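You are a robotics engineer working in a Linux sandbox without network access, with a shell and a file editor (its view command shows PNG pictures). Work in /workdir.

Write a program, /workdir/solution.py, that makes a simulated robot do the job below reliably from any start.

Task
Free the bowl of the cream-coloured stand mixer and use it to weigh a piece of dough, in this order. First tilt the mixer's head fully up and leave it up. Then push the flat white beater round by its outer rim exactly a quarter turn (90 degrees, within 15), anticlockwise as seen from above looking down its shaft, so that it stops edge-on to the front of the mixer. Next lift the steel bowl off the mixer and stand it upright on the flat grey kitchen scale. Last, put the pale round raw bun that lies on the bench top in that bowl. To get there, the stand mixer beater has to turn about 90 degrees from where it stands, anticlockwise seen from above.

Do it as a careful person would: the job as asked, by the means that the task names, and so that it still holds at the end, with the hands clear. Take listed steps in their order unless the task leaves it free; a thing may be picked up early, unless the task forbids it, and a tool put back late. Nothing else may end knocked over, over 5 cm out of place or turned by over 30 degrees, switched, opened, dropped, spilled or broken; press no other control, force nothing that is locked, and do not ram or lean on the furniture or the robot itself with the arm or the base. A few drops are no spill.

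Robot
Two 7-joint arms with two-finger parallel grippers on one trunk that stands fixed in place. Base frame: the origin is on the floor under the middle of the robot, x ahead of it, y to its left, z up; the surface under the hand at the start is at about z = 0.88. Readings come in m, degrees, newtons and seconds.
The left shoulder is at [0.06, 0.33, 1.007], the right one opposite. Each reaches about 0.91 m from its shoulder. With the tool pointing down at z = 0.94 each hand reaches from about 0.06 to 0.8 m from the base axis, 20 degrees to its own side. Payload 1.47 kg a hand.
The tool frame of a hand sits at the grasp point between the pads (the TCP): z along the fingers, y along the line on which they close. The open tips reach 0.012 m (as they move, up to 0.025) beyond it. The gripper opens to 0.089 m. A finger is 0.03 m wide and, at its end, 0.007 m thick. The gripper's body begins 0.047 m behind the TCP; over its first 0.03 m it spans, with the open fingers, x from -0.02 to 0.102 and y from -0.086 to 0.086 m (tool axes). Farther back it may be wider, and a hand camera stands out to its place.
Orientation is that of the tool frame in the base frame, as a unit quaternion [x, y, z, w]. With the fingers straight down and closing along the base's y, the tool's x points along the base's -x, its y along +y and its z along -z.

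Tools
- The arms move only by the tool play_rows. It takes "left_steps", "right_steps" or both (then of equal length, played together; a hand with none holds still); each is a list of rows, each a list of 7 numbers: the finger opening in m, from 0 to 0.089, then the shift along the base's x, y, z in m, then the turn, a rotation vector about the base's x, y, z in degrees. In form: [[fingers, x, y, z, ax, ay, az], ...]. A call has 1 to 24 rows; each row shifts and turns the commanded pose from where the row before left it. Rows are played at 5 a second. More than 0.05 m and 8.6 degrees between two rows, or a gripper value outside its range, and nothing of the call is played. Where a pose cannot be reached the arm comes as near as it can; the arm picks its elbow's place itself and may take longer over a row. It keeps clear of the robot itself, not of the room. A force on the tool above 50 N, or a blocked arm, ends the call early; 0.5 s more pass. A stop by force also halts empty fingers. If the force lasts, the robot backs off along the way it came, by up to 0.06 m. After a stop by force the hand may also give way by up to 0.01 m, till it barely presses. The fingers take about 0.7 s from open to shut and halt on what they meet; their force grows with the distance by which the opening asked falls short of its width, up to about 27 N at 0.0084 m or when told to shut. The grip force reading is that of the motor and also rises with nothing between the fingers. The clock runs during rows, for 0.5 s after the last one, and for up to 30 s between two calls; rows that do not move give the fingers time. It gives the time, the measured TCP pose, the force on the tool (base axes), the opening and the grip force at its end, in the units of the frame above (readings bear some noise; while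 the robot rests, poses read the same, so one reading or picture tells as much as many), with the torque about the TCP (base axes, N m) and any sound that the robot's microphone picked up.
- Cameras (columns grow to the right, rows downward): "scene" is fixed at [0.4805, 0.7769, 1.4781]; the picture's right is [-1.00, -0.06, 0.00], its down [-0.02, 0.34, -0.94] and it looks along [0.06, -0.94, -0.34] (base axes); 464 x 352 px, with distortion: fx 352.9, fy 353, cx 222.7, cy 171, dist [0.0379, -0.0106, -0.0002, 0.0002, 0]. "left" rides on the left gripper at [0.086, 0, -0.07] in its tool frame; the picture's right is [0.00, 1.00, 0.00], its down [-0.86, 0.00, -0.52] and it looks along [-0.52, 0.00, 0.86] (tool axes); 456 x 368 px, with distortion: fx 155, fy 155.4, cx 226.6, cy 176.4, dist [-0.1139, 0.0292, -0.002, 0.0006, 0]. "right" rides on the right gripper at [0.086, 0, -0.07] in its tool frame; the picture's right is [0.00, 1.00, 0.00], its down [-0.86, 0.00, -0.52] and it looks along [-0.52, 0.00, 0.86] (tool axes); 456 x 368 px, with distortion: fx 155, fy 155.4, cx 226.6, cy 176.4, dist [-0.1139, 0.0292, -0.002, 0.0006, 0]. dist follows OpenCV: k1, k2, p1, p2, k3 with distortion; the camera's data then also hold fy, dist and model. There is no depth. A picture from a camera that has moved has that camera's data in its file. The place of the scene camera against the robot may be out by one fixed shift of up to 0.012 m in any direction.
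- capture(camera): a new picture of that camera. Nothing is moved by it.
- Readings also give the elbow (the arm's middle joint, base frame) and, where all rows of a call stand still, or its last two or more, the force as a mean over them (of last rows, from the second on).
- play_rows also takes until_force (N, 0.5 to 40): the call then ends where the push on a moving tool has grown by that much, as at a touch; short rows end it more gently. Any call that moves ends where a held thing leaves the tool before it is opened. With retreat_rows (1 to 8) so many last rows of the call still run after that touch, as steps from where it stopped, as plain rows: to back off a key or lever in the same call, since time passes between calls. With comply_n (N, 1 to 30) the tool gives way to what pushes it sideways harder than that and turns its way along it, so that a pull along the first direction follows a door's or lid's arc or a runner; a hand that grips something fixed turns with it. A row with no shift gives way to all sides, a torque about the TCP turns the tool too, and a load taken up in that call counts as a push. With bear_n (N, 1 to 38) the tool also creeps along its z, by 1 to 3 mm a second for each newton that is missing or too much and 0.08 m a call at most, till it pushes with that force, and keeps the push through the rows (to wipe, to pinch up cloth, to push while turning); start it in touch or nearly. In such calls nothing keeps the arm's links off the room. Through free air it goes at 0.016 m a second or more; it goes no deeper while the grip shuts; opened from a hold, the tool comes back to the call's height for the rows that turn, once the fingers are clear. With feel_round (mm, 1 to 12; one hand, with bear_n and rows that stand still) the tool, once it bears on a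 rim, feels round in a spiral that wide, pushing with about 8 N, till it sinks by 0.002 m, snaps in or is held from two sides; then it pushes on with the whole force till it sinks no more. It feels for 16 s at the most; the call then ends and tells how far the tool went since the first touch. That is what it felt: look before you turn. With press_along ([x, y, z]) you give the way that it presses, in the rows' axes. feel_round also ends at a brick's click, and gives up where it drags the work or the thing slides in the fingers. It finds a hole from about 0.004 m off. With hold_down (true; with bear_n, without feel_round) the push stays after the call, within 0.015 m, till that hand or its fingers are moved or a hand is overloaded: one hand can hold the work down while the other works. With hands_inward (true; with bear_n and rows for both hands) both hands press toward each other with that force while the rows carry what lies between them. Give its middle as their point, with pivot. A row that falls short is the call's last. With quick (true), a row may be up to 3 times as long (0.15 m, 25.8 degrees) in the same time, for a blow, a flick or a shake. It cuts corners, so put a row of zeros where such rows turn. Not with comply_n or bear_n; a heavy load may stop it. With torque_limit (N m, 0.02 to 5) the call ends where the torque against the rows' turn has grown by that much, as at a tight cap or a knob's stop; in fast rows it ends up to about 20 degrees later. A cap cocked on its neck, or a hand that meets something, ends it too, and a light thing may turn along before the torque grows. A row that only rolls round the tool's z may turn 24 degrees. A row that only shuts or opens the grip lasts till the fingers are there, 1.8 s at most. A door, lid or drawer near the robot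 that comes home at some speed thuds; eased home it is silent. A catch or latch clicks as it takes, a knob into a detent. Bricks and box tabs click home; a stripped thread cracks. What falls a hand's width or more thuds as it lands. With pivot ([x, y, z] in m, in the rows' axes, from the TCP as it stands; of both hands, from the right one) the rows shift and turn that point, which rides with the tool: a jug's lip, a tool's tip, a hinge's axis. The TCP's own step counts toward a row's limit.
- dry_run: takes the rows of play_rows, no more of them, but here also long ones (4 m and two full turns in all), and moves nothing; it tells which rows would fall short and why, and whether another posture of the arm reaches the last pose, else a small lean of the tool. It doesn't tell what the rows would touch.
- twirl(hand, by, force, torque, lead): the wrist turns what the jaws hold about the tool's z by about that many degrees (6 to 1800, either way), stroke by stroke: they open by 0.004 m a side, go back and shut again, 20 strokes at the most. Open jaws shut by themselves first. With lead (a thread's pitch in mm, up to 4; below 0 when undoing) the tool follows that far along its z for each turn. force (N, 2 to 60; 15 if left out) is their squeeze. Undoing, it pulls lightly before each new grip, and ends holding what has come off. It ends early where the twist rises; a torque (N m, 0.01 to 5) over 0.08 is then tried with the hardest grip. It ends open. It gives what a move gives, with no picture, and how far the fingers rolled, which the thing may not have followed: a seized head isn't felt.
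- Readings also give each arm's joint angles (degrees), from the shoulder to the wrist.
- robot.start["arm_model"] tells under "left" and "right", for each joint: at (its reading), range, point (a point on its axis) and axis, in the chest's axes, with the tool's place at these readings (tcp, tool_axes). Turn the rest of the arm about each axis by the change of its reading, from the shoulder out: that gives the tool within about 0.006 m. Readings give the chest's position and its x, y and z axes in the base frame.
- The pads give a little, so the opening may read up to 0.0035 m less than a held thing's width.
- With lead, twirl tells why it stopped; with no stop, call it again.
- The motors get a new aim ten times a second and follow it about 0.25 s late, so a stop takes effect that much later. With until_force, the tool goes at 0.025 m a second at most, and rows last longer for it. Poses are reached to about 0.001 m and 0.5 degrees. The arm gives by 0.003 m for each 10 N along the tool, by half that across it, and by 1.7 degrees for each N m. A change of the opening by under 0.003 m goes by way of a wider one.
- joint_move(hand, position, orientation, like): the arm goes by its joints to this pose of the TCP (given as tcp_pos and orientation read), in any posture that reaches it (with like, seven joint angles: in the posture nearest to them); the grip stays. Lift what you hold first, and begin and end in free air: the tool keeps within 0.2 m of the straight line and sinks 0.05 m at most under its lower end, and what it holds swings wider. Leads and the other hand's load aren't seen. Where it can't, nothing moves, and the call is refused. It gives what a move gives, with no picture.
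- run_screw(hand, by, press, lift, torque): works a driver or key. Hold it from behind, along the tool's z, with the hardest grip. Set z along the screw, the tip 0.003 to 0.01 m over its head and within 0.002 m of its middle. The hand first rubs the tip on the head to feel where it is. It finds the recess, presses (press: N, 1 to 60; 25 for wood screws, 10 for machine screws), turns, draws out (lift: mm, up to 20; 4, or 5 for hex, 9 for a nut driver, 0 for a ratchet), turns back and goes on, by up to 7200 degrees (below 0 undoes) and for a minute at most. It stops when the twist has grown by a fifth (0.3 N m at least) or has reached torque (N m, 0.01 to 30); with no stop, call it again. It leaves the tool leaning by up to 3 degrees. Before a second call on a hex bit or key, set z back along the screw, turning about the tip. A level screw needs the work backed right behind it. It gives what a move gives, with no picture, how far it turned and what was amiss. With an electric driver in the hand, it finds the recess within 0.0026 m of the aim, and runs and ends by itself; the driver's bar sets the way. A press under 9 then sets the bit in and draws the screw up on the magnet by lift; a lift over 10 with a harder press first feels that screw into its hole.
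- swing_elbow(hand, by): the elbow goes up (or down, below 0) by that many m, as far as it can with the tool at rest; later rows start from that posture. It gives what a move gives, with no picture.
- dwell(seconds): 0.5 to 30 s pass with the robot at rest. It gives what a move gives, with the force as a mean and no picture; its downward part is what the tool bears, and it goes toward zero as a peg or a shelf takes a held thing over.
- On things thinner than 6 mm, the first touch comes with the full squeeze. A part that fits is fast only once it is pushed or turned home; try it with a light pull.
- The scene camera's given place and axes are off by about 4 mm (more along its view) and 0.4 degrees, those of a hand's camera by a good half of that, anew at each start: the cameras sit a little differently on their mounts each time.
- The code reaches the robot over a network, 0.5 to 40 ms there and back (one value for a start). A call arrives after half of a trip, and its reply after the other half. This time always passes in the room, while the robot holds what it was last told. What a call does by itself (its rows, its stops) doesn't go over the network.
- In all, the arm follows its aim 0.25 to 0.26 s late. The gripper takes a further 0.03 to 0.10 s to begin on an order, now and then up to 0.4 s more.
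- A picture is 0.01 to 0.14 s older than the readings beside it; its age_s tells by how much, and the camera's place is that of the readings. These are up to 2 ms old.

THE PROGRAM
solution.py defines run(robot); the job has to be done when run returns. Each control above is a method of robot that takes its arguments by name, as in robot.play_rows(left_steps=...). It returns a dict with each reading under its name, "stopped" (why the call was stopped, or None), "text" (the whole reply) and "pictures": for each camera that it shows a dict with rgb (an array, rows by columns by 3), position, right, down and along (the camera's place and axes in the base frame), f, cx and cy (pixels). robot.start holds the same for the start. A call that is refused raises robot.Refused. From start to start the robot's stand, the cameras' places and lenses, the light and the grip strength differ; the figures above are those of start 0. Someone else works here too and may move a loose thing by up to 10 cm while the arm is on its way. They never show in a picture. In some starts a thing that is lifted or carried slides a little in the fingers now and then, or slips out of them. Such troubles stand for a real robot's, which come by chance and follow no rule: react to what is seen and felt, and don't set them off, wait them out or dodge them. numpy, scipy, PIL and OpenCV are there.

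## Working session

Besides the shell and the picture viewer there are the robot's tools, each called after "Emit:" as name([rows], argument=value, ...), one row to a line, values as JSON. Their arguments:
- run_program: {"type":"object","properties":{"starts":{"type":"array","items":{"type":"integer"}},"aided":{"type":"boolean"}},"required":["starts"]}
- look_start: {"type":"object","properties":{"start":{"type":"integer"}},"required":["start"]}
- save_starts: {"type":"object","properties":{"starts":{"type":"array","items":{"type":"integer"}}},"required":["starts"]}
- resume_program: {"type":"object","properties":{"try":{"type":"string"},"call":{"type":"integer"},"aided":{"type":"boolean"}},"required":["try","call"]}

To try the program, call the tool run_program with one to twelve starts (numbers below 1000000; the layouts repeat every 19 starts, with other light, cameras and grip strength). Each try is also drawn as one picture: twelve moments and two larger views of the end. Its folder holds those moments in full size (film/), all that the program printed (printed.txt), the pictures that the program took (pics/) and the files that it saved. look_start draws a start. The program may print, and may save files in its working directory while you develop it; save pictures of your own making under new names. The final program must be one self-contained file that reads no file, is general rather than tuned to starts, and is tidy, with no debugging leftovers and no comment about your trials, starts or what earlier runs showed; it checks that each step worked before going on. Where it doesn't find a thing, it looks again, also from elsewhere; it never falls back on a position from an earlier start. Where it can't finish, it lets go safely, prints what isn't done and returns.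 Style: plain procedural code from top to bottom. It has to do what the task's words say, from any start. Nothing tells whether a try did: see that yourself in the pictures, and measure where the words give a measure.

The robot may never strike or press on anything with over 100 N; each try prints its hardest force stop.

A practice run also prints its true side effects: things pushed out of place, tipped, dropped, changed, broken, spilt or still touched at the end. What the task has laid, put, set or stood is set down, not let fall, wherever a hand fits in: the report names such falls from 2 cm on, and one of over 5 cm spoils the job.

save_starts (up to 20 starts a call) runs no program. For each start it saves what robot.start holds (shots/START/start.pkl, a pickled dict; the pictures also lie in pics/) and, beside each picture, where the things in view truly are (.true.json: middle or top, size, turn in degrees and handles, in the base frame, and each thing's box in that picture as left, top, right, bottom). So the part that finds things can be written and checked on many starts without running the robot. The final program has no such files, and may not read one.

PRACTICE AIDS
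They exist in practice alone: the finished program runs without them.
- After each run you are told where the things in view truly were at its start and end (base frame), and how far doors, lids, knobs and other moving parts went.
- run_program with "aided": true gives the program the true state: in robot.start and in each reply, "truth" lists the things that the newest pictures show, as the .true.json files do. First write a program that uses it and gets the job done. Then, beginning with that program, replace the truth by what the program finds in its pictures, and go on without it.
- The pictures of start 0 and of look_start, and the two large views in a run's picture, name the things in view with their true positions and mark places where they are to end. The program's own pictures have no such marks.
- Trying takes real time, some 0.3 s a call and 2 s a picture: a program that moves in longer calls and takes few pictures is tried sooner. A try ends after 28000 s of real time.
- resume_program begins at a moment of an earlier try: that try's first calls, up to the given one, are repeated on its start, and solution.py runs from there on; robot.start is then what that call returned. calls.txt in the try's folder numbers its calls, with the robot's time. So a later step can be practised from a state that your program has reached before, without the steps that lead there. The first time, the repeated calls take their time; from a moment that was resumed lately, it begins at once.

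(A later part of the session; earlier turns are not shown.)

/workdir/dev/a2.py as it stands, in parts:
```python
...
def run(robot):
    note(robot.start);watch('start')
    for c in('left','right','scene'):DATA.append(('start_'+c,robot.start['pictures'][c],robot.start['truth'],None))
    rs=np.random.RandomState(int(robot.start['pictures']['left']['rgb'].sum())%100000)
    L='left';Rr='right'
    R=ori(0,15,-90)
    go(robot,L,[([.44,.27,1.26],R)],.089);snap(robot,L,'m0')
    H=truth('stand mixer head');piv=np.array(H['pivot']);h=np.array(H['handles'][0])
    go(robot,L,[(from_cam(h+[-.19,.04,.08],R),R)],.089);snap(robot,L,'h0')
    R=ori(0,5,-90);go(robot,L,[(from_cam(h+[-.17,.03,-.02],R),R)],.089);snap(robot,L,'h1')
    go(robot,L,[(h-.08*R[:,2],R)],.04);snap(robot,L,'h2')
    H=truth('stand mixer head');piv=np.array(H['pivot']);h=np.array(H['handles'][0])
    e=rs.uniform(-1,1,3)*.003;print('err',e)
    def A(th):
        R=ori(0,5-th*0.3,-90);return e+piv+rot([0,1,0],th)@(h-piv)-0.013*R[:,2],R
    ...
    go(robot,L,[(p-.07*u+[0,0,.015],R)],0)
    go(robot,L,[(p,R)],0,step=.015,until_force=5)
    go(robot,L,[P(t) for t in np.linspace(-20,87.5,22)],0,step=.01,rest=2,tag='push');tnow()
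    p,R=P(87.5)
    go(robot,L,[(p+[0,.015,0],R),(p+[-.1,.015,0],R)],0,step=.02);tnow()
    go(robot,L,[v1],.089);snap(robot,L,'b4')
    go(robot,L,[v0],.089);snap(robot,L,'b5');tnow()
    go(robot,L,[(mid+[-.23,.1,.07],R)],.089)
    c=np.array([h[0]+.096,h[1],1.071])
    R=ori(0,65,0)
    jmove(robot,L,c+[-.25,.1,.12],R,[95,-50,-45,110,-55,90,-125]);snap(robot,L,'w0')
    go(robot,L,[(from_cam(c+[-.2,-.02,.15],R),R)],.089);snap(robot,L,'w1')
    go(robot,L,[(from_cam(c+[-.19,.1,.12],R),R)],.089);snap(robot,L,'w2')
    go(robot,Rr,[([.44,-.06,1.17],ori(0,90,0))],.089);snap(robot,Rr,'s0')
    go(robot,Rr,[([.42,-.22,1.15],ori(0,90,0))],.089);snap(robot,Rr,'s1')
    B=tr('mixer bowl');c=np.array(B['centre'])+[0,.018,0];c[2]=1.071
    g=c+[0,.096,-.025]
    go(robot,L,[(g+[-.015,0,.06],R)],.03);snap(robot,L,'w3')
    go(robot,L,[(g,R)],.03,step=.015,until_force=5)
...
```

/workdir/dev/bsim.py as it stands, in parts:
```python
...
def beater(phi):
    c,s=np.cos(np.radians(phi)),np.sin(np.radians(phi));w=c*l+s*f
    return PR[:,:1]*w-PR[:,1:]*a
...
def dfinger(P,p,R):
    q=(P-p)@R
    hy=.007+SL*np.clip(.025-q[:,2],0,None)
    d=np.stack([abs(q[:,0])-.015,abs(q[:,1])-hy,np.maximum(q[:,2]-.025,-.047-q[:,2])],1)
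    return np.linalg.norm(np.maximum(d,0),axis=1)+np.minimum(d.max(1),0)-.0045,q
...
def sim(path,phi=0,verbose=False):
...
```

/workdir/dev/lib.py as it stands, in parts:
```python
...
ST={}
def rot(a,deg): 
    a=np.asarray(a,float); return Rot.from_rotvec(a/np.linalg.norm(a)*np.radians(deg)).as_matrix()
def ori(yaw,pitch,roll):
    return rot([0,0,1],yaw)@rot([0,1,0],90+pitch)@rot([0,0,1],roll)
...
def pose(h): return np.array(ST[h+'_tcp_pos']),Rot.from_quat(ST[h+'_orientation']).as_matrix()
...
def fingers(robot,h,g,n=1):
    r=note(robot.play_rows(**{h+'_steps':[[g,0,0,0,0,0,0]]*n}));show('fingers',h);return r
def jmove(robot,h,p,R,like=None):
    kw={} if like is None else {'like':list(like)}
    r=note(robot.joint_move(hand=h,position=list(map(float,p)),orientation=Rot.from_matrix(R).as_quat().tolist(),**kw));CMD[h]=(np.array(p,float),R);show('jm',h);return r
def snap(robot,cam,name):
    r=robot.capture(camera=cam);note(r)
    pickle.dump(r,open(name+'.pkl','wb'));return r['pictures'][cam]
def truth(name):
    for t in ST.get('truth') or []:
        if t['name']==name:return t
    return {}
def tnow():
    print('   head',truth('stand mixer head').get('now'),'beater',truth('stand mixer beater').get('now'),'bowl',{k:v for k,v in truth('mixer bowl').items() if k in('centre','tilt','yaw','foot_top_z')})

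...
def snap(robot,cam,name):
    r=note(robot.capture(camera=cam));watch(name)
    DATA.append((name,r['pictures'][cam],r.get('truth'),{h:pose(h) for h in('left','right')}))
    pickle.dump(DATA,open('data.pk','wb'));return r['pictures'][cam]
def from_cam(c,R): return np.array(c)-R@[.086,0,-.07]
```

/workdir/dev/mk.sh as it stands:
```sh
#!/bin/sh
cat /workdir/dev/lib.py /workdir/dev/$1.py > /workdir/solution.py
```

Emit:
run_program(starts=[0,8], aided=true)

```text
start 0: the program ran to its end; ended at 34 s after 14 calls; force stops 0; side effects: none; picture: runs/011_start0/film.png
truly, at the start (base frame, m): stand mixer head middle [0.831, 0.14, 1.166], turned to -0.0 degrees (shut 0.0, open 50.0); stand mixer beater middle [0.75, 0.14, 1.011], turned to 0.0 degrees (shut 0.0, open 180.0); mixer bowl middle [0.75, 0.122, 0.996], turned -90.0 degrees; kitchen scale pan top [0.458, 0.01, 0.898], turned -90.0 degrees; raw bun middle [0.45, -0.2, 0.904]; microwave power dial middle [0.695, 0.392, 1.074], turned to 180.0 degrees (shut 0.0, open 180.0); tea towel middle [0.511, 0.51, 0.881], its own corners [[0.327, 0.649, 0.881], [0.325, 0.386, 0.881], [0.687, 0.377, 0.881], [0.69, 0.64, 0.881]], 100% lying open; kitchen scale tare button middle [0.354, -0.045, 0.899], slid to -0.0 (shut 0.0, open 0.002); kitchen cleaner bottle trigger middle [0.366, 0.758, 1.105], turned to -0.0 degrees (shut 0.0, open 20.0)
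truly, at the end (base frame, m): stand mixer head middle [0.831, 0.14, 1.166], turned to -0.0 degrees (shut 0.0, open 50.0); stand mixer beater middle [0.75, 0.14, 1.011], turned to 0.0 degrees (shut 0.0, open 180.0); mixer bowl middle [0.75, 0.122, 0.996], turned -90.0 degrees; kitchen scale pan top [0.458, 0.01, 0.898], turned -90.0 degrees; raw bun middle [0.45, -0.2, 0.904]; microwave power dial middle [0.695, 0.392, 1.074], turned to 180.0 degrees (shut 0.0, open 180.0); microwave timer dial middle [0.695, 0.392, 0.977], turned to 0.0 degrees (shut 0.0, open 300.0); kitchen scale tare button middle [0.354, -0.045, 0.899], slid to -0.0 (shut 0.0, open 0.002)
truly, parts that move: stand mixer head turns from 0 (shut) to 50 (open) degrees: -0 at the start, -0 to -0 on the way, -0 at the end; stand mixer beater turns from 0 (shut) to 180 (open) degrees: 0 at the start, 0 to 0 on the way, 0 at the end; microwave power dial turns from 0 (shut) to 180 (open) degrees: 180 at the start, 180 to 180 on the way, 180 at the end; kitchen scale tare button slides from 0 (shut) to 2 (open) mm: -0 at the start, -0 to -0 on the way, -0 at the end; kitchen cleaner bottle trigger turns from 0 (shut) to 20 (open) degrees: -0 at the start, -0 to -0 on the way, -0 at the end; microwave timer dial turns from 0 (shut) to 300 (open) degrees: 0 at the start, 0 to 0 on the way, 0 at the end
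[0.75, 0.01, 1.02]]}, {'name': 'kitchen scale pan', 'top': [0.458, 0.01, 0.898], 'size': [0.146, 0.14], 'yaw': -90.0}, {'name': 'raw bun', 'centre': [0.45, -0.2, 0.904], 'corners': [[0.486, -0.2, 0.898], [0.45, -0.164, 0.898], [0.415, -0.2, 0.897], [0.45, -0.236, 0.898]], 'top_z': 0.929}, {'name': 'microwave power dial', 'centre': [0.695, 0.392, 1.074], 'handles': [[0.695, 0.392, 1.074]], 'moves': 'turns', 'axis': [1.0, 0.0, 0.0], 'pivot': [0.709, 0.392, 1.074], 'now': 180.0, 'shut_open': [0.0, 180.0]}, {'name': 'microwave timer dial', 'centre': [0.695, 0.392, 0.977], 'handles': [[0.695, 0.392, 0.977]], 'moves': 'turns', 'axis': [1.0, 0.0, 0.0], 'pivot': [0.709, 0.392, 0.977], 'now': 0.0, 'shut_open': [0.0, 300.0]}, {'name': 'kitchen scale tare button', 'centre': [0.354, -0.045, 0.899], 'handles': [[0.354, -0.045, 0.901]], 'moves': 'slides', 'axis': [0.0, 0.0, -1.0], 'now': -0.0, 'shut_open': [0.0, 0.002]}], 'pictures': {}}
{'stopped': None, 'text': 'every row is in reach', 'every row is in reach': '', 'truth': [{'name': 'stand mixer head', 'centre': [0.831, 0.14, 1.166], 'handles': [[0.654, 0.14, 1.168]], 'moves': 'turns', 'axis': [0.0, 1.0, 0.0], 'pivot': [0.955, 0.14, 1.112], 'now': -0.0, 'shut_open': [0.0, 50.0]}, {'name': 'stand mixer beater', 'centre': [0.75, 0.14, 1.011], 'moves': 'turns', 'axis': [0.0, 0.0, 1.0], 'pivot': [0.75, 0.14, 1.068], 'now': 0.0, 'shut_open': [0.0, 180.0]}, {'name': 'mixer bowl', 'centre': [0.75, 0.122, 0.996], 'size': [0.237, 0.2, 0.15], 'yaw': -90.0, 'tilt': 0, 'foot_top_z': [0.92, 1.071], 'handles': [[0.75, 0.01, 1.02]]}, {'name': 'kitchen scale pan', 'top': [0.458, 0.01, 0.898], 'size': [0.146, 0.14], 'yaw': -90.0}, {'name': 'raw bun', 'centre': [0.45, -0.2, 0.904], 'corners': [[0.486, -0.2, 0.898], [0.45, -0.164, 0.898], [0.415, -0.2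, 0.897], [0.45, -0.236, 0.898]], 'top_z': 0.929}, {'name': 'microwave power dial', 'centre': [0.695, 0.392, 1.074], 'handles': [[0.695, 0.392, 1.074]], 'moves': 'turns', 'axis': [1.0, 0.0, 0.0], 'pivot': [0.709, 0.392, 1.074], 'now': 180.0, 'shut_open': [0.0, 180.0]}, {'name': 'microwave timer dial', 'centre': [0.695, 0.392, 0.977], 'handles': [[0.695, 0.392, 0.977]], 'moves': 'turns', 'axis': [1.0, 0.0, 0.0], 'pivot': [0.709, 0.392, 0.977], 'now': 0.0, 'shut_open': [0.0, 300.0]}, {'name': 'kitchen scale tare button', 'centre': [0.354, -0.045, 0.899], 'handles': [[0.354, -0.045, 0.901]], 'moves': 'slides', 'axis': [0.0, 0.0, -1.0], 'now': -0.0, 'shut_open': [0.0, 0.002]}], 'pictures': {}}

start 8: the program ran to its end; ended at 35 s after 14 calls; force stops 0; side effects: none; picture: runs/011_start8/film.png
truly, at the start (base frame, m): stand mixer head middle [0.831, 0.19, 1.166], turned to -0.0 degrees (shut 0.0, open 50.0); stand mixer beater middle [0.75, 0.19, 1.011], turned to 0.0 degrees (shut 0.0, open 180.0); mixer bowl middle [0.75, 0.172, 0.996], turned -90.0 degrees; kitchen scale pan top [0.458, 0.06, 0.898], turned -90.0 degrees; raw bun middle [0.45, -0.15, 0.904]; microwave power dial middle [0.695, 0.442, 1.074], turned to 180.0 degrees (shut 0.0, open 180.0); kitchen scale middle [0.44, 0.06, 0.889], turned -90.0 degrees
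truly, at the end (base frame, m): stand mixer head middle [0.831, 0.19, 1.166], turned to -0.0 degrees (shut 0.0, open 50.0); stand mixer beater middle [0.75, 0.19, 1.011], turned to 0.0 degrees (shut 0.0, open 180.0); mixer bowl middle [0.75, 0.172, 0.996], turned -90.0 degrees; kitchen scale pan top [0.458, 0.06, 0.898], turned -90.0 degrees; raw bun middle [0.45, -0.15, 0.904]; microwave power dial middle [0.695, 0.442, 1.074], turned to 180.0 degrees (shut 0.0, open 180.0); kitchen scale middle [0.44, 0.06, 0.889], turned -90.0 degrees; microwave timer dial middle [0.695, 0.442, 0.977], turned to 0.0 degrees (shut 0.0, open 300.0)
truly, parts that move: stand mixer head turns from 0 (shut) to 50 (open) degrees: -0 at the start, -0 to -0 on the way, -0 at the end; stand mixer beater turns from 0 (shut) to 180 (open) degrees: 0 at the start, 0 to 0 on the way, 0 at the end; microwave power dial turns from 0 (shut) to 180 (open) degrees: 180 at the start, 180 to 180 on the way, 180 at the end; microwave timer dial turns from 0 (shut) to 300 (open) degrees: 0 at the start, 0 to 0 on the way, 0 at the end; kitchen scale tare button slides from 0 (shut) to 2 (open) mm: -0 at the start, -0 to -0 on the way, -0 at the end
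0.996], 'size': [0.237, 0.2, 0.15], 'yaw': -90.0, 'tilt': 0, 'foot_top_z': [0.92, 1.071], 'handles': [[0.75, 0.06, 1.02]]}, {'name': 'kitchen scale pan', 'top': [0.458, 0.06, 0.898], 'size': [0.146, 0.14], 'yaw': -90.0}, {'name': 'raw bun', 'centre': [0.45, -0.15, 0.904], 'corners': [[0.486, -0.15, 0.898], [0.45, -0.114, 0.898], [0.415, -0.15, 0.897], [0.45, -0.186, 0.898]], 'top_z': 0.929}, {'name': 'microwave power dial', 'centre': [0.695, 0.442, 1.074], 'handles': [[0.695, 0.442, 1.074]], 'moves': 'turns', 'axis': [1.0, 0.0, 0.0], 'pivot': [0.709, 0.442, 1.074], 'now': 180.0, 'shut_open': [0.0, 180.0]}, {'name': 'kitchen scale', 'centre': [0.44, 0.06, 0.889], 'size': [0.17, 0.22, 0.018], 'yaw': -90.0, 'tilt': 0, 'foot_top_z': [0.88, 0.898]}, {'name': 'microwave timer dial', 'centre': [0.695, 0.442, 0.977], 'handles': [[0.695, 0.442, 0.977]], 'moves': 'turns', 'axis': [1.0, 0.0, 0.0], 'pivot': [0.709, 0.442, 0.977], 'now': 0.0, 'shut_open': [0.0, 300.0]}], 'pictures': {}}
{'stopped': None, 'text': 'every row is in reach', 'every row is in reach': '', 'truth': [{'name': 'stand mixer head', 'centre': [0.831, 0.19, 1.166], 'handles': [[0.654, 0.19, 1.168]], 'moves': 'turns', 'axis': [0.0, 1.0, 0.0], 'pivot': [0.955, 0.19, 1.112], 'now': -0.0, 'shut_open': [0.0, 50.0]}, {'name': 'stand mixer beater', 'centre': [0.75, 0.19, 1.011], 'moves': 'turns', 'axis': [0.0, 0.0, 1.0], 'pivot': [0.75, 0.19, 1.068], 'now': 0.0, 'shut_open': [0.0, 180.0]}, {'name': 'mixer bowl', 'centre': [0.75, 0.172, 0.996], 'size': [0.237, 0.2, 0.15], 'yaw': -90.0, 'tilt': 0, 'foot_top_z': [0.92, 1.071], 'handles': [[0.75, 0.06, 1.02]]}, {'name': 'kitchen scale pan', 'top': [0.458, 0.06, 0.898], 'size': [0.146, 0.14], 'yaw': -90.0}, {'name': 'raw bun', 'centre': [0.45, -0.15, 0.904], 'corners': [[0.486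, -0.15, 0.898], [0.45, -0.114, 0.898], [0.415, -0.15, 0.897], [0.45, -0.186, 0.898]], 'top_z': 0.929}, {'name': 'microwave power dial', 'centre': [0.695, 0.442, 1.074], 'handles': [[0.695, 0.442, 1.074]], 'moves': 'turns', 'axis': [1.0, 0.0, 0.0], 'pivot': [0.709, 0.442, 1.074], 'now': 180.0, 'shut_open': [0.0, 180.0]}, {'name': 'kitchen scale', 'centre': [0.44, 0.06, 0.889], 'size': [0.17, 0.22, 0.018], 'yaw': -90.0, 'tilt': 0, 'foot_top_z': [0.88, 0.898]}, {'name': 'microwave timer dial', 'centre': [0.695, 0.442, 0.977], 'handles': [[0.695, 0.442, 0.977]], 'moves': 'turns', 'axis': [1.0, 0.0, 0.0], 'pivot': [0.709, 0.442, 0.977], 'now': 0.0, 'shut_open': [0.0, 300.0]}], 'pictures': {}}
```

```bash
cd /workdir; for s in 0 8; do echo == $s; cat runs/011_start$s/printed.txt | cut -c1-900; done
```

```text
== 0
want [83, -69, -20, 135, -79, 81, -119]
jm t 4.4 p [0.42  0.261 1.28 ] F [0.1, -0.6, 0.0] T [0.0, -0.01, -0.01] op 0.0889 0.0 q [-17, -38, 17, 107, -170, -44, 0]  {}
want [55, -64, -23, 144, -82, 47, -25]
jm t 6.3 p [0.45 0.27 1.26] F [0.1, -0.1, 0.7] T [-0.01, 0.0, 0.03] op 0.0889 0.0 q [-28, -46, 14, 124, -138, -30, 57]  {}
want [1, -28, 6, 155, -2, -53, -85]
jm t 8.0 p [0.5  0.25 1.28] F [0.6, -0.5, 0.1] T [-0.03, 0.02, 0.02] op 0.0889 0.0 q [25, -44, -12, 141, -171, 24, 72]  {}
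want [-3, -17, 9, 147, -4, -55, -84]
jm t 9.3 p [0.551 0.25  1.28 ] F [-0.2, -0.7, 0.0] T [-0.01, -0.02, -0.01] op 0.0889 0.1 q [54, -42, -37, 135, -165, 30, 50]  {}
want [4, -40, 5, 131, 7, 29, -95]
jm t 13.3 p [0.501 0.25  1.28 ] F [-0.5, -0.3, -0.2] T [0.01, 0.01, -0.02] op 0.0889 0.1 q [5, -40, 4, 131, 6, 29, -94]  {}
want [9, -43, 2, 147, 5, -4, -94]
jm t 14.7 p [0.501 0.25  1.281] F [-0.6, 0.4, 0.1] T [0.02, -0.01, -0.01] op 0.0889 0.0 q [12, -42, -5, 146, -22, -4, -71]  {}
want [-3, -17, 9, 147, -4, -55, -84]
jm t 18.1 p [0.55 0.25 1.28] F [0.6, -0.4, 0.1] T [-0.01, -0.03, 0.01] op 0.0889 0.1 q [54, -42, -37, 135, -165, 30, 50]  {}
want [-5, -9, 12, 151, -2, -67, -86]
jm t 19.0 p [0.55 0.25 1.22] F [0.0, 0.2, 0.4] T [0.03, 0.0, -0.04] op 0.0889 0.2 q [56, -43, -41, 144, -172, 38, 55]  {}
want [99, -48, -46, 105, -54, 93, -132]
jm t 23.7 p [0.5  0.25 1.2 ] F [0.1, -0.5, -0.5] T [0.01, 0.0, 0.0] op 0.0889 0.0 q [96, -46, -46, 106, -51, 90, -134]  {}
want [-5, -9, 12, 151, -2, -67, -86]
jm t 28.1 p [0.55  0.25  1.219] F [-0.3, -0.8, 0.1] T [-0.03, -0.01, 0.0] op 0.0889 0.1 q [53, -41, -39, 144, -173, 38, 58]  {}
want [99, -48, -46, 105, -54, 93, -132]
jm t 32.6 p [0.5  0.25 1.2 ] F [-0.8, -0.4, 0.2] T [-0.03, -0.01, -0.01] op 0.0889 0.1 q [96, -46, -46, 106, -51, 90, -134]  {}
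want [83, -69, -20, 135, -79, 81, -119]
jm t 34.1 p [0.42 0.26 1.28] F [-0.4, 0.1, 0.0] T [0.03, -0.01, -0.02] op 0.0889 0.1 q [53, -61, -15, 137, -61, 56, -127]  {}
time: 34.1
left_tcp_pos: [0.4198, 0.2597, 1.28]
left_orientation: [-0.001, 0.843, 0.0, 0.537]
left_ft_force: [-0.4, 0.1, 0.0]
left_torque: [0.03, -0.01, -0.02]
left_opening: 0.0889
left_gripper_force: 0.1
left_joint angles: [52.6, -60.8, -14.7, 137.1, -60.8, 55.9, -127.2]
left_elbow: [-0.0711, 0.5191, 1.1907]
right_tcp_pos: [0.327, -0.33, 1.2294]
right_orientation: [0.0, 1.0, 0.0, 0.0]
right_ft_force: [0.3, -0.4, 0.2]
right_torque: [0.0, 0.03, 0.02]
right_opening: 0.0887
right_gripper_force: 0.0
right_joint angles: [60.4, -40.1, -28.5, 99.1, -20.0, 116.0, -151.2]
right_elbow: [0.0035, -0.4753, 1.2622]
chest position: [-0.0, 0.0001, 1.0069]
chest axes: [[1.0, 0.0001, 0.0], [-0.0001, 1.0, 0.0], [0.0, 0.0, 1.0]]
{'stopped': None, 'text': 'left hand would fall short: row 1 (row 1: joint 1 at its end (1 is at the shoulder); short by 0.138 m and 0.0 degrees; no clear posture reaches the last pose from here)', 'left hand would fall short': 'row 1 (row 1: joint 1 at its end (1 is at the shoulder); short by 0.138 m and 0.0 degrees; no clear posture reaches the last pose from here)', 'truth': [{'name': 'stand mixer head', 'centre': [0.831, 0.14, 1.166], 'handles': [[0.654, 0.14, 1.168]], 'moves': 'turns', 'axis': [0.0, 1.0, 0.0], 'pivot': [0.955, 0.14, 1.112], 'now': -0.0, 'shut_open': [0.0, 50.0]}, {'name': 'stand mixer beater', 'centre': [0.75, 0.14, 1.011], 'moves': 'turns', 'axis': [0.0, 0.0, 1.0], 'pivot': [0.75, 0.14, 1.068], 'now': 0.0, 'shut_open': [0.0, 180.0]}, {'name': 'mixer bowl', 'centre': [0.75, 0.122, 0.996], 'size': [0.237, 0.2, 0.15], 'yaw': -90.0, 'tilt': 0, 'foot_top_z': [0.92, 1.07
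{'stopped': None, 'text': 'every row is in reach', 'every row is in reach': '', 'truth': [{'name': 'stand mixer head', 'centre': [0.831, 0.14, 1.166], 'handles': [[0.654, 0.14, 1.168]], 'moves': 'turns', 'axis': [0.0, 1.0, 0.0], 'pivot': [0.955, 0.14, 1.112], 'now': -0.0, 'shut_open': [0.0, 50.0]}, {'name': 'stand mixer beater', 'centre': [0.75, 0.14, 1.011], 'moves': 'turns', 'axis': [0.0, 0.0, 1.0], 'pivot': [0.75, 0.14, 1.068], 'now': 0.0, 'shut_open': [0.0, 180.0]}, {'name': 'mixer bowl', 'centre': [0.75, 0.122, 0.996], 'size': [0.237, 0.2, 0.15], 'yaw': -90.0, 'tilt': 0, 'foot_top_z': [0.92, 1.071], 'handles': [[0.75, 0.01, 1.02]]}, {'name': 'kitchen scale pan', 'top': [0.458, 0.01, 0.898], 'size': [0.146, 0.14], 'yaw': -90.0}, {'name': 'raw bun', 'centre': [0.45, -0.2, 0.904], 'corners': [[0.486, -0.2, 0.898], [0.45, -0.164, 0.898], [0.415, -0.2, 0.897], [0.45, -0.236, 0.898]], 'to
== 8
want [83, -69, -20, 135, -79, 81, -119]
jm t 4.9 p [0.42 0.26 1.28] F [0.4, 0.7, 0.3] T [-0.03, 0.01, -0.01] op 0.0892 0.0 q [-16, -38, 16, 107, -170, -44, 1]  {}
want [55, -64, -23, 145, -82, 47, -25]
jm t 6.7 p [0.45 0.27 1.26] F [-0.1, 0.2, -0.1] T [-0.01, 0.01, -0.01] op 0.0892 0.0 q [-29, -46, 15, 124, -137, -30, 57]  {}
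want [1, -28, 6, 155, -3, -53, -85]
jm t 8.5 p [0.5  0.25 1.28] F [0.0, 0.3, 0.1] T [-0.04, 0.0, 0.03] op 0.0892 0.0 q [25, -44, -12, 140, -171, 23, 72]  {}
want [-3, -17, 9, 147, -4, -55, -84]
jm t 9.7 p [0.55 0.25 1.28] F [-0.2, -0.1, -0.8] T [0.04, -0.04, 0.0] op 0.0892 0.0 q [54, -42, -37, 135, -165, 30, 50]  {}
want [4, -40, 5, 131, 7, 29, -95]
jm t 13.8 p [0.5  0.25 1.28] F [0.7, 0.3, 0.0] T [0.01, 0.01, 0.0] op 0.0892 0.1 q [5, -40, 4, 131, 5, 29, -93]  {}
want [9, -43, 2, 147, 5, -4, -94]
jm t 15.1 p [0.5  0.25 1.28] F [-0.7, 0.5, -0.5] T [0.01, 0.02, -0.02] op 0.0892 0.0 q [12, -42, -6, 146, -24, -4, -70]  {}
want [-3, -17, 9, 147, -4, -55, -84]
jm t 18.6 p [0.55  0.249 1.28 ] F [-0.2, -0.6, -0.9] T [0.0, -0.01, 0.0] op 0.0892 0.1 q [54, -42, -37, 135, -165, 30, 50]  {}
want [-5, -9, 12, 151, -2, -67, -86]
jm t 19.4 p [0.55 0.25 1.22] F [0.1, -0.6, -0.3] T [0.0, 0.02, -0.02] op 0.0892 0.1 q [56, -43, -41, 144, -172, 39, 54]  {}
want [98, -48, -46, 105, -54, 93, -132]
jm t 24.1 p [0.5  0.25 1.2 ] F [0.3, 0.5, 0.6] T [0.03, -0.02, 0.01] op 0.0892 0.2 q [96, -46, -46, 105, -51, 90, -134]  {}
want [-5, -9, 12, 151, -2, -67, -86]
jm t 28.6 p [0.55  0.25  1.219] F [-0.1, 1.0, 0.6] T [-0.01, -0.01, -0.01] op 0.0892 0.2 q [53, -41, -38, 144, -173, 38, 59]  {}
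want [98, -48, -46, 105, -54, 93, -132]
jm t 33.0 p [0.5   0.25  1.201] F [0.5, -0.6, -0.8] T [-0.01, 0.01, 0.0] op 0.0892 0.0 q [96, -46, -46, 105, -51, 90, -134]  {}
want [83, -69, -20, 135, -79, 81, -119]
jm t 34.6 p [0.42 0.26 1.28] F [0.6, -0.3, 0.5] T [0.0, 0.01, 0.01] op 0.0892 0.0 q [53, -61, -15, 137, -61, 56, -127]  {}
time: 34.6
left_tcp_pos: [0.4201, 0.2598, 1.2801]
left_orientation: [0.001, 0.844, 0.001, 0.537]
left_ft_force: [0.6, -0.3, 0.5]
left_torque: [0.0, 0.01, 0.01]
left_opening: 0.0892
left_gripper_force: 0.0
left_joint angles: [52.6, -60.7, -14.6, 136.9, -60.6, 56.1, -127.4]
left_elbow: [-0.0677, 0.5198, 1.1933]
right_tcp_pos: [0.3269, -0.3299, 1.2293]
right_orientation: [0.0, 1.0, 0.0, 0.0]
right_ft_force: [-0.4, -0.5, -0.4]
right_torque: [0.0, 0.03, -0.02]
right_opening: 0.0887
right_gripper_force: 0.1
right_joint angles: [60.4, -40.2, -28.5, 99.1, -20.0, 116.0, -151.2]
right_elbow: [0.0105, -0.4797, 1.2625]
chest position: [-0.0, 0.0, 1.0069]
chest axes: [[1.0, 0.0001, 0.0], [-0.0001, 1.0, 0.0], [0.0, 0.0, 1.0]]
{'stopped': None, 'text': 'left hand would fall short: row 1 (row 1: joint 1 at its end (1 is at the shoulder); short by 0.138 m and 0.0 degrees; no clear posture reaches the last pose from here)', 'left hand would fall short': 'row 1 (row 1: joint 1 at its end (1 is at the shoulder); short by 0.138 m and 0.0 degrees; no clear posture reaches the last pose from here)', 'truth': [{'name': 'stand mixer head', 'centre': [0.831, 0.19, 1.166], 'handles': [[0.654, 0.19, 1.168]], 'moves': 'turns', 'axis': [0.0, 1.0, 0.0], 'pivot': [0.955, 0.19, 1.112], 'now': -0.0, 'shut_open': [0.0, 50.0]}, {'name': 'stand mixer beater', 'centre': [0.75, 0.19, 1.011], 'moves': 'turns', 'axis': [0.0, 0.0, 1.0], 'pivot': [0.75, 0.19, 1.068], 'now': 0.0, 'shut_open':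 [0.0, 180.0]}, {'name': 'mixer bowl', 'centre': [0.75, 0.172, 0.996], 'size': [0.237, 0.2, 0.15], 'yaw': -90.0, 'tilt': 0, 'foot_top_z': [0.92, 1.07
{'stopped': None, 'text': 'every row is in reach', 'every row is in reach': '', 'truth': [{'name': 'stand mixer head', 'centre': [0.831, 0.19, 1.166], 'handles': [[0.654, 0.19, 1.168]], 'moves': 'turns', 'axis': [0.0, 1.0, 0.0], 'pivot': [0.955, 0.19, 1.112], 'now': -0.0, 'shut_open': [0.0, 50.0]}, {'name': 'stand mixer beater', 'centre': [0.75, 0.19, 1.011], 'moves': 'turns', 'axis': [0.0, 0.0, 1.0], 'pivot': [0.75, 0.19, 1.068], 'now': 0.0, 'shut_open': [0.0, 180.0]}, {'name': 'mixer bowl', 'centre': [0.75, 0.172, 0.996], 'size': [0.237, 0.2, 0.15], 'yaw': -90.0, 'tilt': 0, 'foot_top_z': [0.92, 1.071], 'handles': [[0.75, 0.06, 1.02]]}, {'name': 'kitchen scale pan', 'top': [0.458, 0.06, 0.898], 'size': [0.146, 0.14], 'yaw': -90.0}, {'name': 'raw bun', 'centre': [0.45, -0.15, 0.904], 'corners': [[0.486, -0.15, 0.898], [0.45, -0.114, 0.898], [0.415, -0.15, 0.897], [0.45, -0.186, 0.898]], 
```

```bash
cd /workdir/dev; cat > t4.py <<'EOF'
import bsim,itertools
from bsim import *
bsim.SL=.17
def mk(R,dep,rad,back,p0,p1,lat,drop):
    u=R[:,2]
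    def P(phi):
        c,s=np.cos(np.radians(phi)),np.sin(np.radians(phi))
        w=c*l+s*f
        return -dep*a+rad*w+l*(lat+(.0195-lat)*max(s,0))-np.array([0,0,drop*c])-u*back,R
    return [P(t) for t in np.linspace(p0,p1,40)]
for yaw,pitch in((0,0),(6,0),(6,-5)):
  for dep,rad,back,lat,drop in((.085,.05,.008,.01,.022),(.085,.05,.008,.012,.024),(.088,.05,.008,.012,.022),(.085,.05,.011,.012,.024)):
    R=ori(yaw,pitch,-90);path=mk(R,dep,rad,back,-12,90,lat,drop)
    res=[];st=[]
    for e in [np.zeros(3)]+[np.array(e)*.004 for e in itertools.product((-1,1),repeat=3)]:
        res.append(sim([(p+e,R) for p,R in path]));st.append(min(dfinger(beater(0),path[0][0]+e-k*R[:,2],R)[0].min() for k in np.arange(0,.07,.005)))
    print(yaw,pitch,dep,rad,back,lat,drop,[r[0] for r in res],'body',round(min(r[1] for r in res),4),'start gap',round(min(st),4))
R=ori(6,0,-90);sim(mk(R,.085,.05,.008,-12,90,.012,.024),verbose=True)
EOF
python3 t4.py
```

```text
0 0 0.085 0.05 0.008 0.01 0.022 [90.0, 95.75, 95.0, 85.5, 85.75, 95.75, 95.0, 85.5, 85.75] body 0.0099 start gap -0.0
0 0 0.085 0.05 0.008 0.012 0.024 [90.0, 95.75, 95.0, 85.5, 85.75, 95.75, 95.0, 85.5, 85.75] body 0.0099 start gap 0.0028
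0 0 0.088 0.05 0.008 0.012 0.022 [90.0, 95.75, 95.0, 85.5, 85.75, 95.75, 95.25, 85.5, 85.75] body 0.0122 start gap 0.003
0 0 0.085 0.05 0.011 0.012 0.024 [90.0, 95.5, 95.0, 85.5, 85.75, 95.75, 95.0, 85.5, 85.75] body 0.0129 start gap 0.0031
6 0 0.085 0.05 0.008 0.01 0.022 [90.75, 95.75, 95.0, 85.25, 85.25, 96.75, 96.0, 86.25, 86.25] body 0.0036 start gap -0.0015
6 0 0.085 0.05 0.008 0.012 0.024 [90.75, 95.75, 95.0, 85.25, 85.25, 96.75, 96.0, 86.25, 86.25] body 0.0034 start gap 0.0011
6 0 0.088 0.05 0.008 0.012 0.022 [90.25, 95.25, 94.75, 85.0, 85.0, 96.5, 96.0, 86.0, 86.0] body 0.0057 start gap 0.0015
6 0 0.085 0.05 0.011 0.012 0.024 [90.75, 95.5, 94.75, 85.25, 85.25, 96.75, 96.0, 86.25, 86.25] body 0.0064 start gap 0.0015
6 -5 0.085 0.05 0.008 0.01 0.022 [90.75, 95.75, 95.0, 85.25, 85.25, 96.75, 96.25, 86.25, 86.25] body 0.0038 start gap 0.0007
6 -5 0.085 0.05 0.008 0.012 0.024 [90.75, 95.75, 95.0, 85.25, 85.25, 96.75, 96.25, 86.25, 86.25] body 0.0038 start gap 0.0031
6 -5 0.088 0.05 0.008 0.012 0.022 [90.25, 95.25, 94.75, 85.0, 85.0, 96.75, 96.0, 86.0, 86.0] body 0.006 start gap 0.0033
6 -5 0.085 0.05 0.011 0.012 0.024 [90.75, 95.5, 94.75, 85.25, 85.25, 96.75, 96.25, 86.25, 86.25] body 0.0068 start gap 0.0036
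0 [-0.0664  0.0601 -0.0861] 0 touch 0.0074 [0.0368 0.0986] [ 0.0222 -0.0227 -0.0116] body 0.0078
3 [-0.0707  0.061  -0.0813] 0 touch 0.0045 [0.0409 0.0958] [ 0.0197 -0.0198 -0.0047] body 0.012
6 [-0.0751  0.0615 -0.0761] 0 touch 0.0013 [0.045 0.093] [ 0.0169 -0.0163  0.0021] body 0.0163
9 [-0.0795  0.0617 -0.0705] 6.5 touch 0.0001 [0.045 0.093] [ 0.0174 -0.0146  0.0032] body 0.0206
12 [-0.0837  0.0608 -0.0646] 16.0 touch 0.0001 [0.045 0.093] [ 0.0179 -0.0143  0.0027] body 0.025
15 [-0.0878  0.0591 -0.0585] 25.5 touch 0.0001 [0.045 0.093] [ 0.0188 -0.0135  0.0021] body 0.0292
18 [-0.0915  0.0564 -0.0523] 34.5 touch 0.0001 [0.0459 0.0917] [ 0.0189 -0.0132  0.0026] body 0.0332
21 [-0.095   0.0529 -0.0461] 43.2 touch 0.0001 [0.0468 0.0905] [ 0.0192 -0.0126  0.0031] body 0.0369
24 [-0.098   0.0486 -0.0401] 51.8 touch 0.0001 [0.0482 0.0885] [ 0.0193 -0.0122  0.0038] body 0.0404
27 [-0.1005  0.0436 -0.0344] 60.0 touch 0.0001 [0.0495 0.0866] [ 0.0194 -0.0116  0.0046] body 0.0434
30 [-0.1025  0.038  -0.0291] 67.8 touch 0.0002 [0.05  0.086] [ 0.0197 -0.0093  0.0049] body 0.0448
33 [-0.104   0.0319 -0.0243] 75.0 touch 0.0001 [0.05  0.086] [ 0.0196 -0.006   0.0051] body 0.0452
36 [-0.1049  0.0254 -0.02  ] 82.5 touch 0.0 [0.05  0.086] [ 0.0195 -0.0027  0.0052] body 0.0454
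39 [-0.1052  0.0187 -0.0163] 90.8 touch 0.0002 [0.045 0.093] [0.0197 0.009  0.003 ] body 0.0455
```

```bash
cd /workdir/dev; python3 - <<'EOF'
s=open('a2.py').read()
i=s.index("    R=ori(0,15,-90)\n");j=s.index("    c=np.array([h[0]+.096")
new='''    HOME=([.46,.25,1.22],ori(0,65,0),[95,-50,-45,110,-55,90,-125])
    jmove(robot,L,*HOME);snap(robot,L,'m0')
    R=ori(12,15,-90)
    go(robot,L,[([.46,.27,1.26],R)],.089);snap(robot,L,'m1')
    H=truth('stand mixer head');piv=np.array(H['pivot']);h=np.array(H['handles'][0])
    go(robot,L,[(from_cam(h+[-.19,.02,.08],R),R)],.089);snap(robot,L,'h0')
    R=ori(12,5,-90);go(robot,L,[(from_cam(h+[-.18,0,-.03],R),R)],.089);snap(robot,L,'h1')
    go(robot,L,[(h-.08*R[:,2],R)],.04);snap(robot,L,'h2')
    H=truth('stand mixer head');piv=np.array(H['pivot']);h=np.array(H['handles'][0])
    e=rs.uniform(-1,1,3)*.003;print('err',e)
    R0=R;slack=np.zeros(3)
    def A(th):
        R=rot([0,1,0],-.36*th)@R0;return e+slack+piv+rot([0,1,0],th)@(h-piv)-0.013*R[:,2],R
    go(robot,L,[A(0)],.04,step=.02,until_force=8);fingers(robot,L,0);fingers(robot,L,0,2)
    th=0
    while th<54:
        F=np.array(ST['left_mean force']);t=rot([0,1,0],th+10.5)[:,2]
        print('    th %.1f tang %.1f rad %.1f lat %.1f'%(th,F@t,-F@rot([0,1,0],th+10.5)[:,0],F[1]),'head',truth('stand mixer head').get('now'),'slack',slack)
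        if th>45 and F@t<-9:break
        slack+=(F-(F@t)*t)*.00015
        nx=min(th+8,47) if th<47 else th+.4
        go(robot,L,[A(x) for x in np.linspace(th,nx,5 if th<47 else 2)[1:]],0,rest=4,tag='arc');th=nx
    go(robot,L,[A(th-.6)],0)
    fingers(robot,L,0.02,2);tnow()
    p,R=pose(L);go(robot,L,[(p-0.06*R[:,2],R)],.02,step=.02);tnow()
    Rh=rot([0,1,0],50);o=piv+Rh@(np.array([-.205,0,-.044]));a=Rh@[0,0,1];f=Rh@[-1,0,0];l=np.array([0,1.,0])
    mid=o-.07*a
    R=ori(4,0,-90);u=R[:,2]
    R1=ori(10,10,-90)
    go(robot,L,[(from_cam(mid+[-.22,0,.12],R1),R1)],.089);snap(robot,L,'b0')
    v0=(from_cam(mid+[-.2,-.06,.06],R1),R1);v1=(from_cam(mid+[-.2,.03,-.03],R),R)
    go(robot,L,[v0],.089);snap(robot,L,'b1')
    go(robot,L,[v1],.089);snap(robot,L,'b2')
    def P(phi):
        c,s=np.cos(np.radians(phi)),np.sin(np.radians(phi))
        return e+o-.088*a+.05*(c*l+s*f)+l*(.012+.0075*max(s,0))-np.array([0,0,.026*c])-u*.01,R
    p,R=P(-12)
    go(robot,L,[(p-.07*u,R)],0)
    go(robot,L,[(p,R)],0,step=.015,until_force=5)
    go(robot,L,[P(t) for t in np.linspace(-8,89,22)],0,step=.01,rest=2,tag='push');tnow()
    p,R=P(89)
    go(robot,L,[(p+[0,.015,0],R),(p+[-.1,.015,0],R)],0,step=.02);tnow()
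    go(robot,L,[v1],.089);snap(robot,L,'b4')
    go(robot,L,[v0],.089);snap(robot,L,'b5');tnow()
    go(robot,L,[([.46,.27,1.26],R1)],.089)
'''
s=s[:i]+new+s[j:]
s=s.replace("jmove(robot,L,c+[-.25,.1,.12],R,[95,-50,-45,110,-55,90,-125])","jmove(robot,L,*HOME)")
s='''_go=go
def go(robot,h,*a,**k):
    r=_go(robot,h,*a,**k)
    if 'out of reach' in r['text'] or 'passed its limit' in r['text']: raise RuntimeError(r['text'][-300:])
    return r
'''+s
open('a3.py','w').write(s)
EOF
./mk.sh a3
```

```text
(no output)
```

Emit:
run_program(starts=[1,8], aided=true)

```text
start 1: the program ran to its end; ended at 138 s after 92 calls; force stops 0; side effects: none; picture: runs/012_start1/film.png
truly, at the start (base frame, m): stand mixer head middle [0.881, 0.14, 1.166], turned to -0.0 degrees (shut 0.0, open 50.0); stand mixer beater middle [0.8, 0.14, 1.011], turned to 0.0 degrees (shut 0.0, open 180.0); mixer bowl middle [0.8, 0.122, 0.996], turned -90.0 degrees; kitchen scale pan top [0.508, 0.01, 0.898], turned -90.0 degrees; raw bun middle [0.5, -0.2, 0.904]; kitchen scale tare button middle [0.404, -0.045, 0.899], slid to -0.0 (shut 0.0, open 0.002)
truly, at the end (base frame, m): stand mixer head middle [0.966, 0.14, 1.241], turned to 49.8 degrees (shut 0.0, open 50.0); stand mixer beater middle [0.796, 0.14, 1.204], turned to 89.4 degrees (shut 0.0, open 180.0); mixer bowl middle [0.512, -0.009, 0.973], turned -88.0 degrees; raw bun middle [0.503, 0.012, 0.928]; mixer bowl top [0.511, 0.01, 0.904], turned -88.0 degrees; kitchen scale middle [0.49, 0.01, 0.889], turned -90.0 degrees; kitchen scale tare button middle [0.404, -0.045, 0.899], slid to -0.0 (shut 0.0, open 0.002); small baking tray middle [0.745, -0.18, 0.893], turned -92.0 degrees; microwave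 power dial middle [0.745, 0.392, 1.074], turned to 180.0 degrees (shut 0.0, open 180.0); tea towel middle [0.561, 0.51, 0.881], its own corners [[0.377, 0.649, 0.881], [0.375, 0.386, 0.881], [0.737, 0.377, 0.881], [0.74, 0.64, 0.881]], 100% lying open
truly, parts that move: stand mixer head turns from 0 (shut) to 50 (open) degrees: -0 at the start, -0 to 50 on the way, 49.8 at the end; stand mixer beater turns from 0 (shut) to 180 (open) degrees: 0 at the start, 0 to 89.4 on the way, 89.4 at the end; kitchen scale tare button slides from 0 (shut) to 2 (open) mm: -0 at the start, -0 to -0 on the way, -0 at the end; microwave power dial turns from 0 (shut) to 180 (open) degrees: 180 at the start, 180 to 180 on the way, 180 at the end; microwave timer dial turns from 0 (shut) to 300 (open) degrees: 0 at the start, 0 to 0 on the way, 0 at the end; microwave door turns from 0 (shut) to 100 (open) degrees: 0 at the start, 0 to 0 on the way, 0 at the end; stand mixer speed dial turns from 0 (shut) to 120 (open) degrees: 0 at the start, 0 to 0 on the way, 0 at the end; top steel cabinet drawer slides from 0 (shut) to 475 (open) mm: 0 at the start, 0 to 0 on the way, 0 at the end
47, 18, 108, -156]  {}
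go t 109.2 p [ 0.5   -0.22   1.131] F [1.0, 0.7, 0.1] T [0.01, 0.02, -0.01] op 0.0889 0.0 q [58, 0, -45, 89, 3, 95, -148]  {}
go t 111.2 p [ 0.5   -0.201  0.984] F [0.0, -0.4, 0.1] T [0.02, -0.03, 0.0] op 0.0889 0.1 q [56, 1, -42, 113, 4, 71, -146]  {}
go t 115.1 p [ 0.5   -0.201  0.908] F [-0.8, 0.4, -1.0] T [0.02, 0.03, 0.03] op 0.0889 0.0 q [60, 7, -47, 120, 9, 59, -151]  {}
fingers t 116.7 p [ 0.5   -0.201  0.908] F [-0.4, 0.0, 1.6] T [0.0, 0.0, 0.0] op 0.0552 2.8 q [60, 7, -47, 120, 9, 59, -151]  {'left_mean force': [-0.07, 0.02, 0.12], 'right_mean force': [0.24, 0.37, 1.01]}
blift t 118.3 p [ 0.5   -0.201  0.936] F [-0.7, 0.1, 0.2] T [-0.02, -0.02, 0.02] op 0.0549 1.9 q [60, 4, -46, 118, 6, 64, -149]  {'left_mean force': [0.09, -0.07, 0.09], 'right_mean force': [0.03, 0.17, -0.69]}
      MOVED blift 118.3 raw bun [0.5, -0.2, 0.904] -> [0.499, -0.201, 0.93] None None
bup t 120.9 p [ 0.498 -0.2    1.101] F [-0.4, 0.2, -0.8] T [-0.03, -0.01, 0.0] op 0.0549 1.2 q [59, 0, -44, 94, 3, 90, -145]  {'left_mean force': [-0.06, -0.03, -0.01], 'right_mean force': [-0.36, 0.0, -0.42]}
      MOVED bup 120.9 raw bun [0.499, -0.201, 0.93] -> [0.497, -0.2, 1.095] None None
bover t 123.8 p [0.509 0.01  1.101] F [0.7, -0.5, 0.6] T [-0.01, 0.0, 0.01] op 0.0549 1.9 q [61, 25, -38, 67, 20, 96, -118]  {'left_mean force': [-0.01, -0.32, -0.12], 'right_mean force': [-0.16, 0.1, -0.32]}
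      MOVED bover 123.8 raw bun [0.497, -0.2, 1.095] -> [0.508, 0.01, 1.094] None None
bdown t 131.7 p [0.507 0.01  0.935] F [-0.3, 0.7, 1.2] T [0.01, 0.0, 0.0] op 0.0549 1.2 q [61, 28, -37, 90, 31, 77, -129]  {'left_mean force': [0.06, 0.16, 0.14], 'right_mean force': [-0.12, 0.23, 0.45]}
      MOVED bdown 131.7 raw bun [0.508, 0.01, 1.094] -> [0.506, 0.011, 0.929] None None
   head 49.8 beater 89.4 bowl {'centre': [0.512, -0.007, 0.973], 'yaw': -88.0, 'tilt': 0, 'foot_top_z': [0.898, 1.048]}
fingers t 133.0 p [0.507 0.01  0.934] F [0.2, 0.6, 0.7] T [-0.01, -0.01, 0.0] op 0.0764 0.0 q [61, 28, -37, 90, 31, 77, -129]  {'left_mean force': [-0.11, -0.14, -0.04], 'right_mean force': [0.45, 0.52, 0.48]}
go t 136.2 p [0.507 0.01  1.098] F [0.0, -0.4, -0.9] T [0.0, -0.01, -0.02] op 0.0765 0.2 q [63, 24, -40, 68, 20, 95, -118]  {}
go t 137.9 p [ 0.544 -0.031  1.168] F [0.1, -1.0, -0.1] T [0.01, -0.03, 0.07] op 0.0887 0.2 q [47, 33, -33, 41, 18, 110, -156]  {}
   head 49.8 beater 89.4 bowl {'centre': [0.512, -0.009, 0.973], 'yaw': -88.0, 'tilt': 0, 'foot_top_z': [0.898, 1.048]}

start 8: the program ran to its end; ended at 140 s after 92 calls; force stops 0; side effects: none; picture: runs/012_start8/film.png
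truly, at the start (base frame, m): stand mixer head middle [0.831, 0.19, 1.166], turned to -0.0 degrees (shut 0.0, open 50.0); stand mixer beater middle [0.75, 0.19, 1.011], turned to 0.0 degrees (shut 0.0, open 180.0); mixer bowl middle [0.75, 0.172, 0.996], turned -90.0 degrees; kitchen scale pan top [0.458, 0.06, 0.898], turned -90.0 degrees; raw bun middle [0.45, -0.15, 0.904]; microwave power dial middle [0.695, 0.442, 1.074], turned to 180.0 degrees (shut 0.0, open 180.0); kitchen scale middle [0.44, 0.06, 0.889], turned -90.0 degrees
truly, at the end (base frame, m): stand mixer head middle [0.916, 0.19, 1.242], turned to 49.9 degrees (shut 0.0, open 50.0); stand mixer beater middle [0.746, 0.19, 1.204], turned to 89.7 degrees (shut 0.0, open 180.0); mixer bowl middle [0.461, 0.041, 0.973], turned -89.0 degrees; raw bun middle [0.454, 0.06, 0.928]; mixer bowl top [0.461, 0.06, 0.904], turned -89.0 degrees; kitchen scale middle [0.44, 0.06, 0.889], turned -90.0 degrees; kitchen scale tare button middle [0.354, 0.005, 0.899], slid to -0.0 (shut 0.0, open 0.002); small baking tray middle [0.695, -0.13, 0.893], turned -92.0 degrees; microwave power dial middle [0.695, 0.442, 1.074], turned to 180.0 degrees (shut 0.0, open 180.0); microwave timer dial middle [0.695, 0.442, 0.977], turned to 0.0 degrees (shut 0.0, open 300.0); tea towel middle [0.511, 0.56, 0.881], its own corners [[0.327, 0.699, 0.881], [0.325, 0.436, 0.881], [0.687, 0.427, 0.881], [0.69, 0.69, 0.881]], 100% lying open
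truly, parts that move: stand mixer head turns from 0 (shut) to 50 (open) degrees: -0 at the start, -0 to 50 on the way, 49.9 at the end; stand mixer beater turns from 0 (shut) to 180 (open) degrees: 0 at the start, 0 to 89.7 on the way, 89.7 at the end; microwave power dial turns from 0 (shut) to 180 (open) degrees: 180 at the start, 180 to 180 on the way, 180 at the end; microwave timer dial turns from 0 (shut) to 300 (open) degrees: 0 at the start, 0 to 0 on the way, 0 at the end; kitchen scale tare button slides from 0 (shut) to 2 (open) mm: -0 at the start, -0 to -0 on the way, -0 at the end; stand mixer speed dial turns from 0 (shut) to 120 (open) degrees: 0 at the start, 0 to 0 on the way, 0 at the end; microwave door turns from 0 (shut) to 100 (open) degrees: 0 at the start, 0 to 0 on the way, 0 at the end; top steel cabinet drawer slides from 0 (shut) to 475 (open) mm: 0 at the start, 0 to 0 on the way, 0 at the end
  {}
go t 111.6 p [ 0.45  -0.173  1.13 ] F [0.2, 0.2, -0.4] T [0.03, -0.02, 0.02] op 0.0887 0.0 q [65, -9, -40, 97, -2, 94, -135]  {}
go t 113.5 p [ 0.45  -0.152  0.984] F [-0.4, 0.0, -0.4] T [-0.02, -0.01, -0.01] op 0.0887 0.0 q [63, -7, -39, 119, -1, 70, -135]  {}
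go t 117.4 p [ 0.45  -0.152  0.906] F [-0.2, -0.1, -0.3] T [0.03, 0.05, 0.0] op 0.0887 0.2 q [62, -1, -39, 128, 3, 57, -139]  {}
fingers t 118.9 p [ 0.45  -0.152  0.907] F [0.3, -0.2, 1.2] T [0.02, -0.03, 0.02] op 0.0552 3.2 q [62, -1, -39, 128, 3, 57, -139]  {'left_mean force': [-0.27, 0.15, -0.17], 'right_mean force': [0.02, 0.33, 1.27]}
blift t 120.4 p [ 0.449 -0.152  0.934] F [-0.2, 0.6, -0.7] T [-0.01, -0.01, 0.0] op 0.0548 1.8 q [62, -4, -38, 125, 1, 61, -137]  {'left_mean force': [0.03, 0.08, 0.29], 'right_mean force': [-0.53, -0.24, -0.23]}
      MOVED blift 120.4 raw bun [0.45, -0.15, 0.904] -> [0.448, -0.152, 0.929] None None
bup t 122.9 p [ 0.449 -0.152  1.1  ] F [0.4, -0.3, -0.2] T [-0.02, 0.0, 0.0] op 0.0548 1.9 q [65, -8, -39, 101, -2, 89, -133]  {'left_mean force': [0.27, -0.07, -0.06], 'right_mean force': [0.05, -0.01, -0.7]}
      MOVED bup 122.9 raw bun [0.448, -0.152, 0.929] -> [0.449, -0.152, 1.095] None None
bover t 125.8 p [0.458 0.06  1.101] F [0.1, -0.3, -0.5] T [0.0, -0.02, -0.01] op 0.0548 1.7 q [67, 21, -34, 71, 16, 93, -110]  {'left_mean force': [0.15, -0.06, -0.11], 'right_mean force': [-0.02, 0.21, -0.31]}
      MOVED bover 125.8 raw bun [0.449, -0.152, 1.095] -> [0.458, 0.06, 1.096] None None
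bdown t 133.6 p [0.458 0.059 0.934] F [0.6, 0.2, 0.7] T [0.03, -0.04, 0.0] op 0.0548 1.5 q [65, 24, -31, 94, 28, 72, -120]  {'left_mean force': [0.3, -0.02, -0.29], 'right_mean force': [-0.29, 0.14, 0.16]}
      MOVED bdown 133.6 raw bun [0.458, 0.06, 1.096] -> [0.457, 0.06, 0.929] None None
   head 49.9 beater 89.7 bowl {'centre': [0.462, 0.043, 0.973], 'yaw': -89.0, 'tilt': 0, 'foot_top_z': [0.898, 1.048]}
fingers t 135.2 p [0.458 0.059 0.934] F [0.1, -0.2, 0.4] T [0.0, -0.01, 0.0] op 0.0759 0.0 q [65, 24, -31, 94, 28, 72, -120]  {'left_mean force': [-0.03, -0.21, 0.05], 'right_mean force': [0.27, 0.4, 0.21]}
go t 138.3 p [0.458 0.058 1.099] F [0.5, -0.7, -0.7] T [-0.01, 0.01, -0.02] op 0.0766 0.0 q [67, 21, -34, 71, 16, 93, -110]  {}
go t 140.0 p [0.494 0.018 1.168] F [0.0, -0.3, 0.4] T [0.0, 0.02, 0.0] op 0.0888 0.1 q [55, 27, -29, 49, 13, 106, -147]  {}
   head 49.9 beater 89.7 bowl {'centre': [0.461, 0.041, 0.973], 'yaw': -89.0, 'tilt': 0, 'foot_top_z': [0.898, 1.048]}
```

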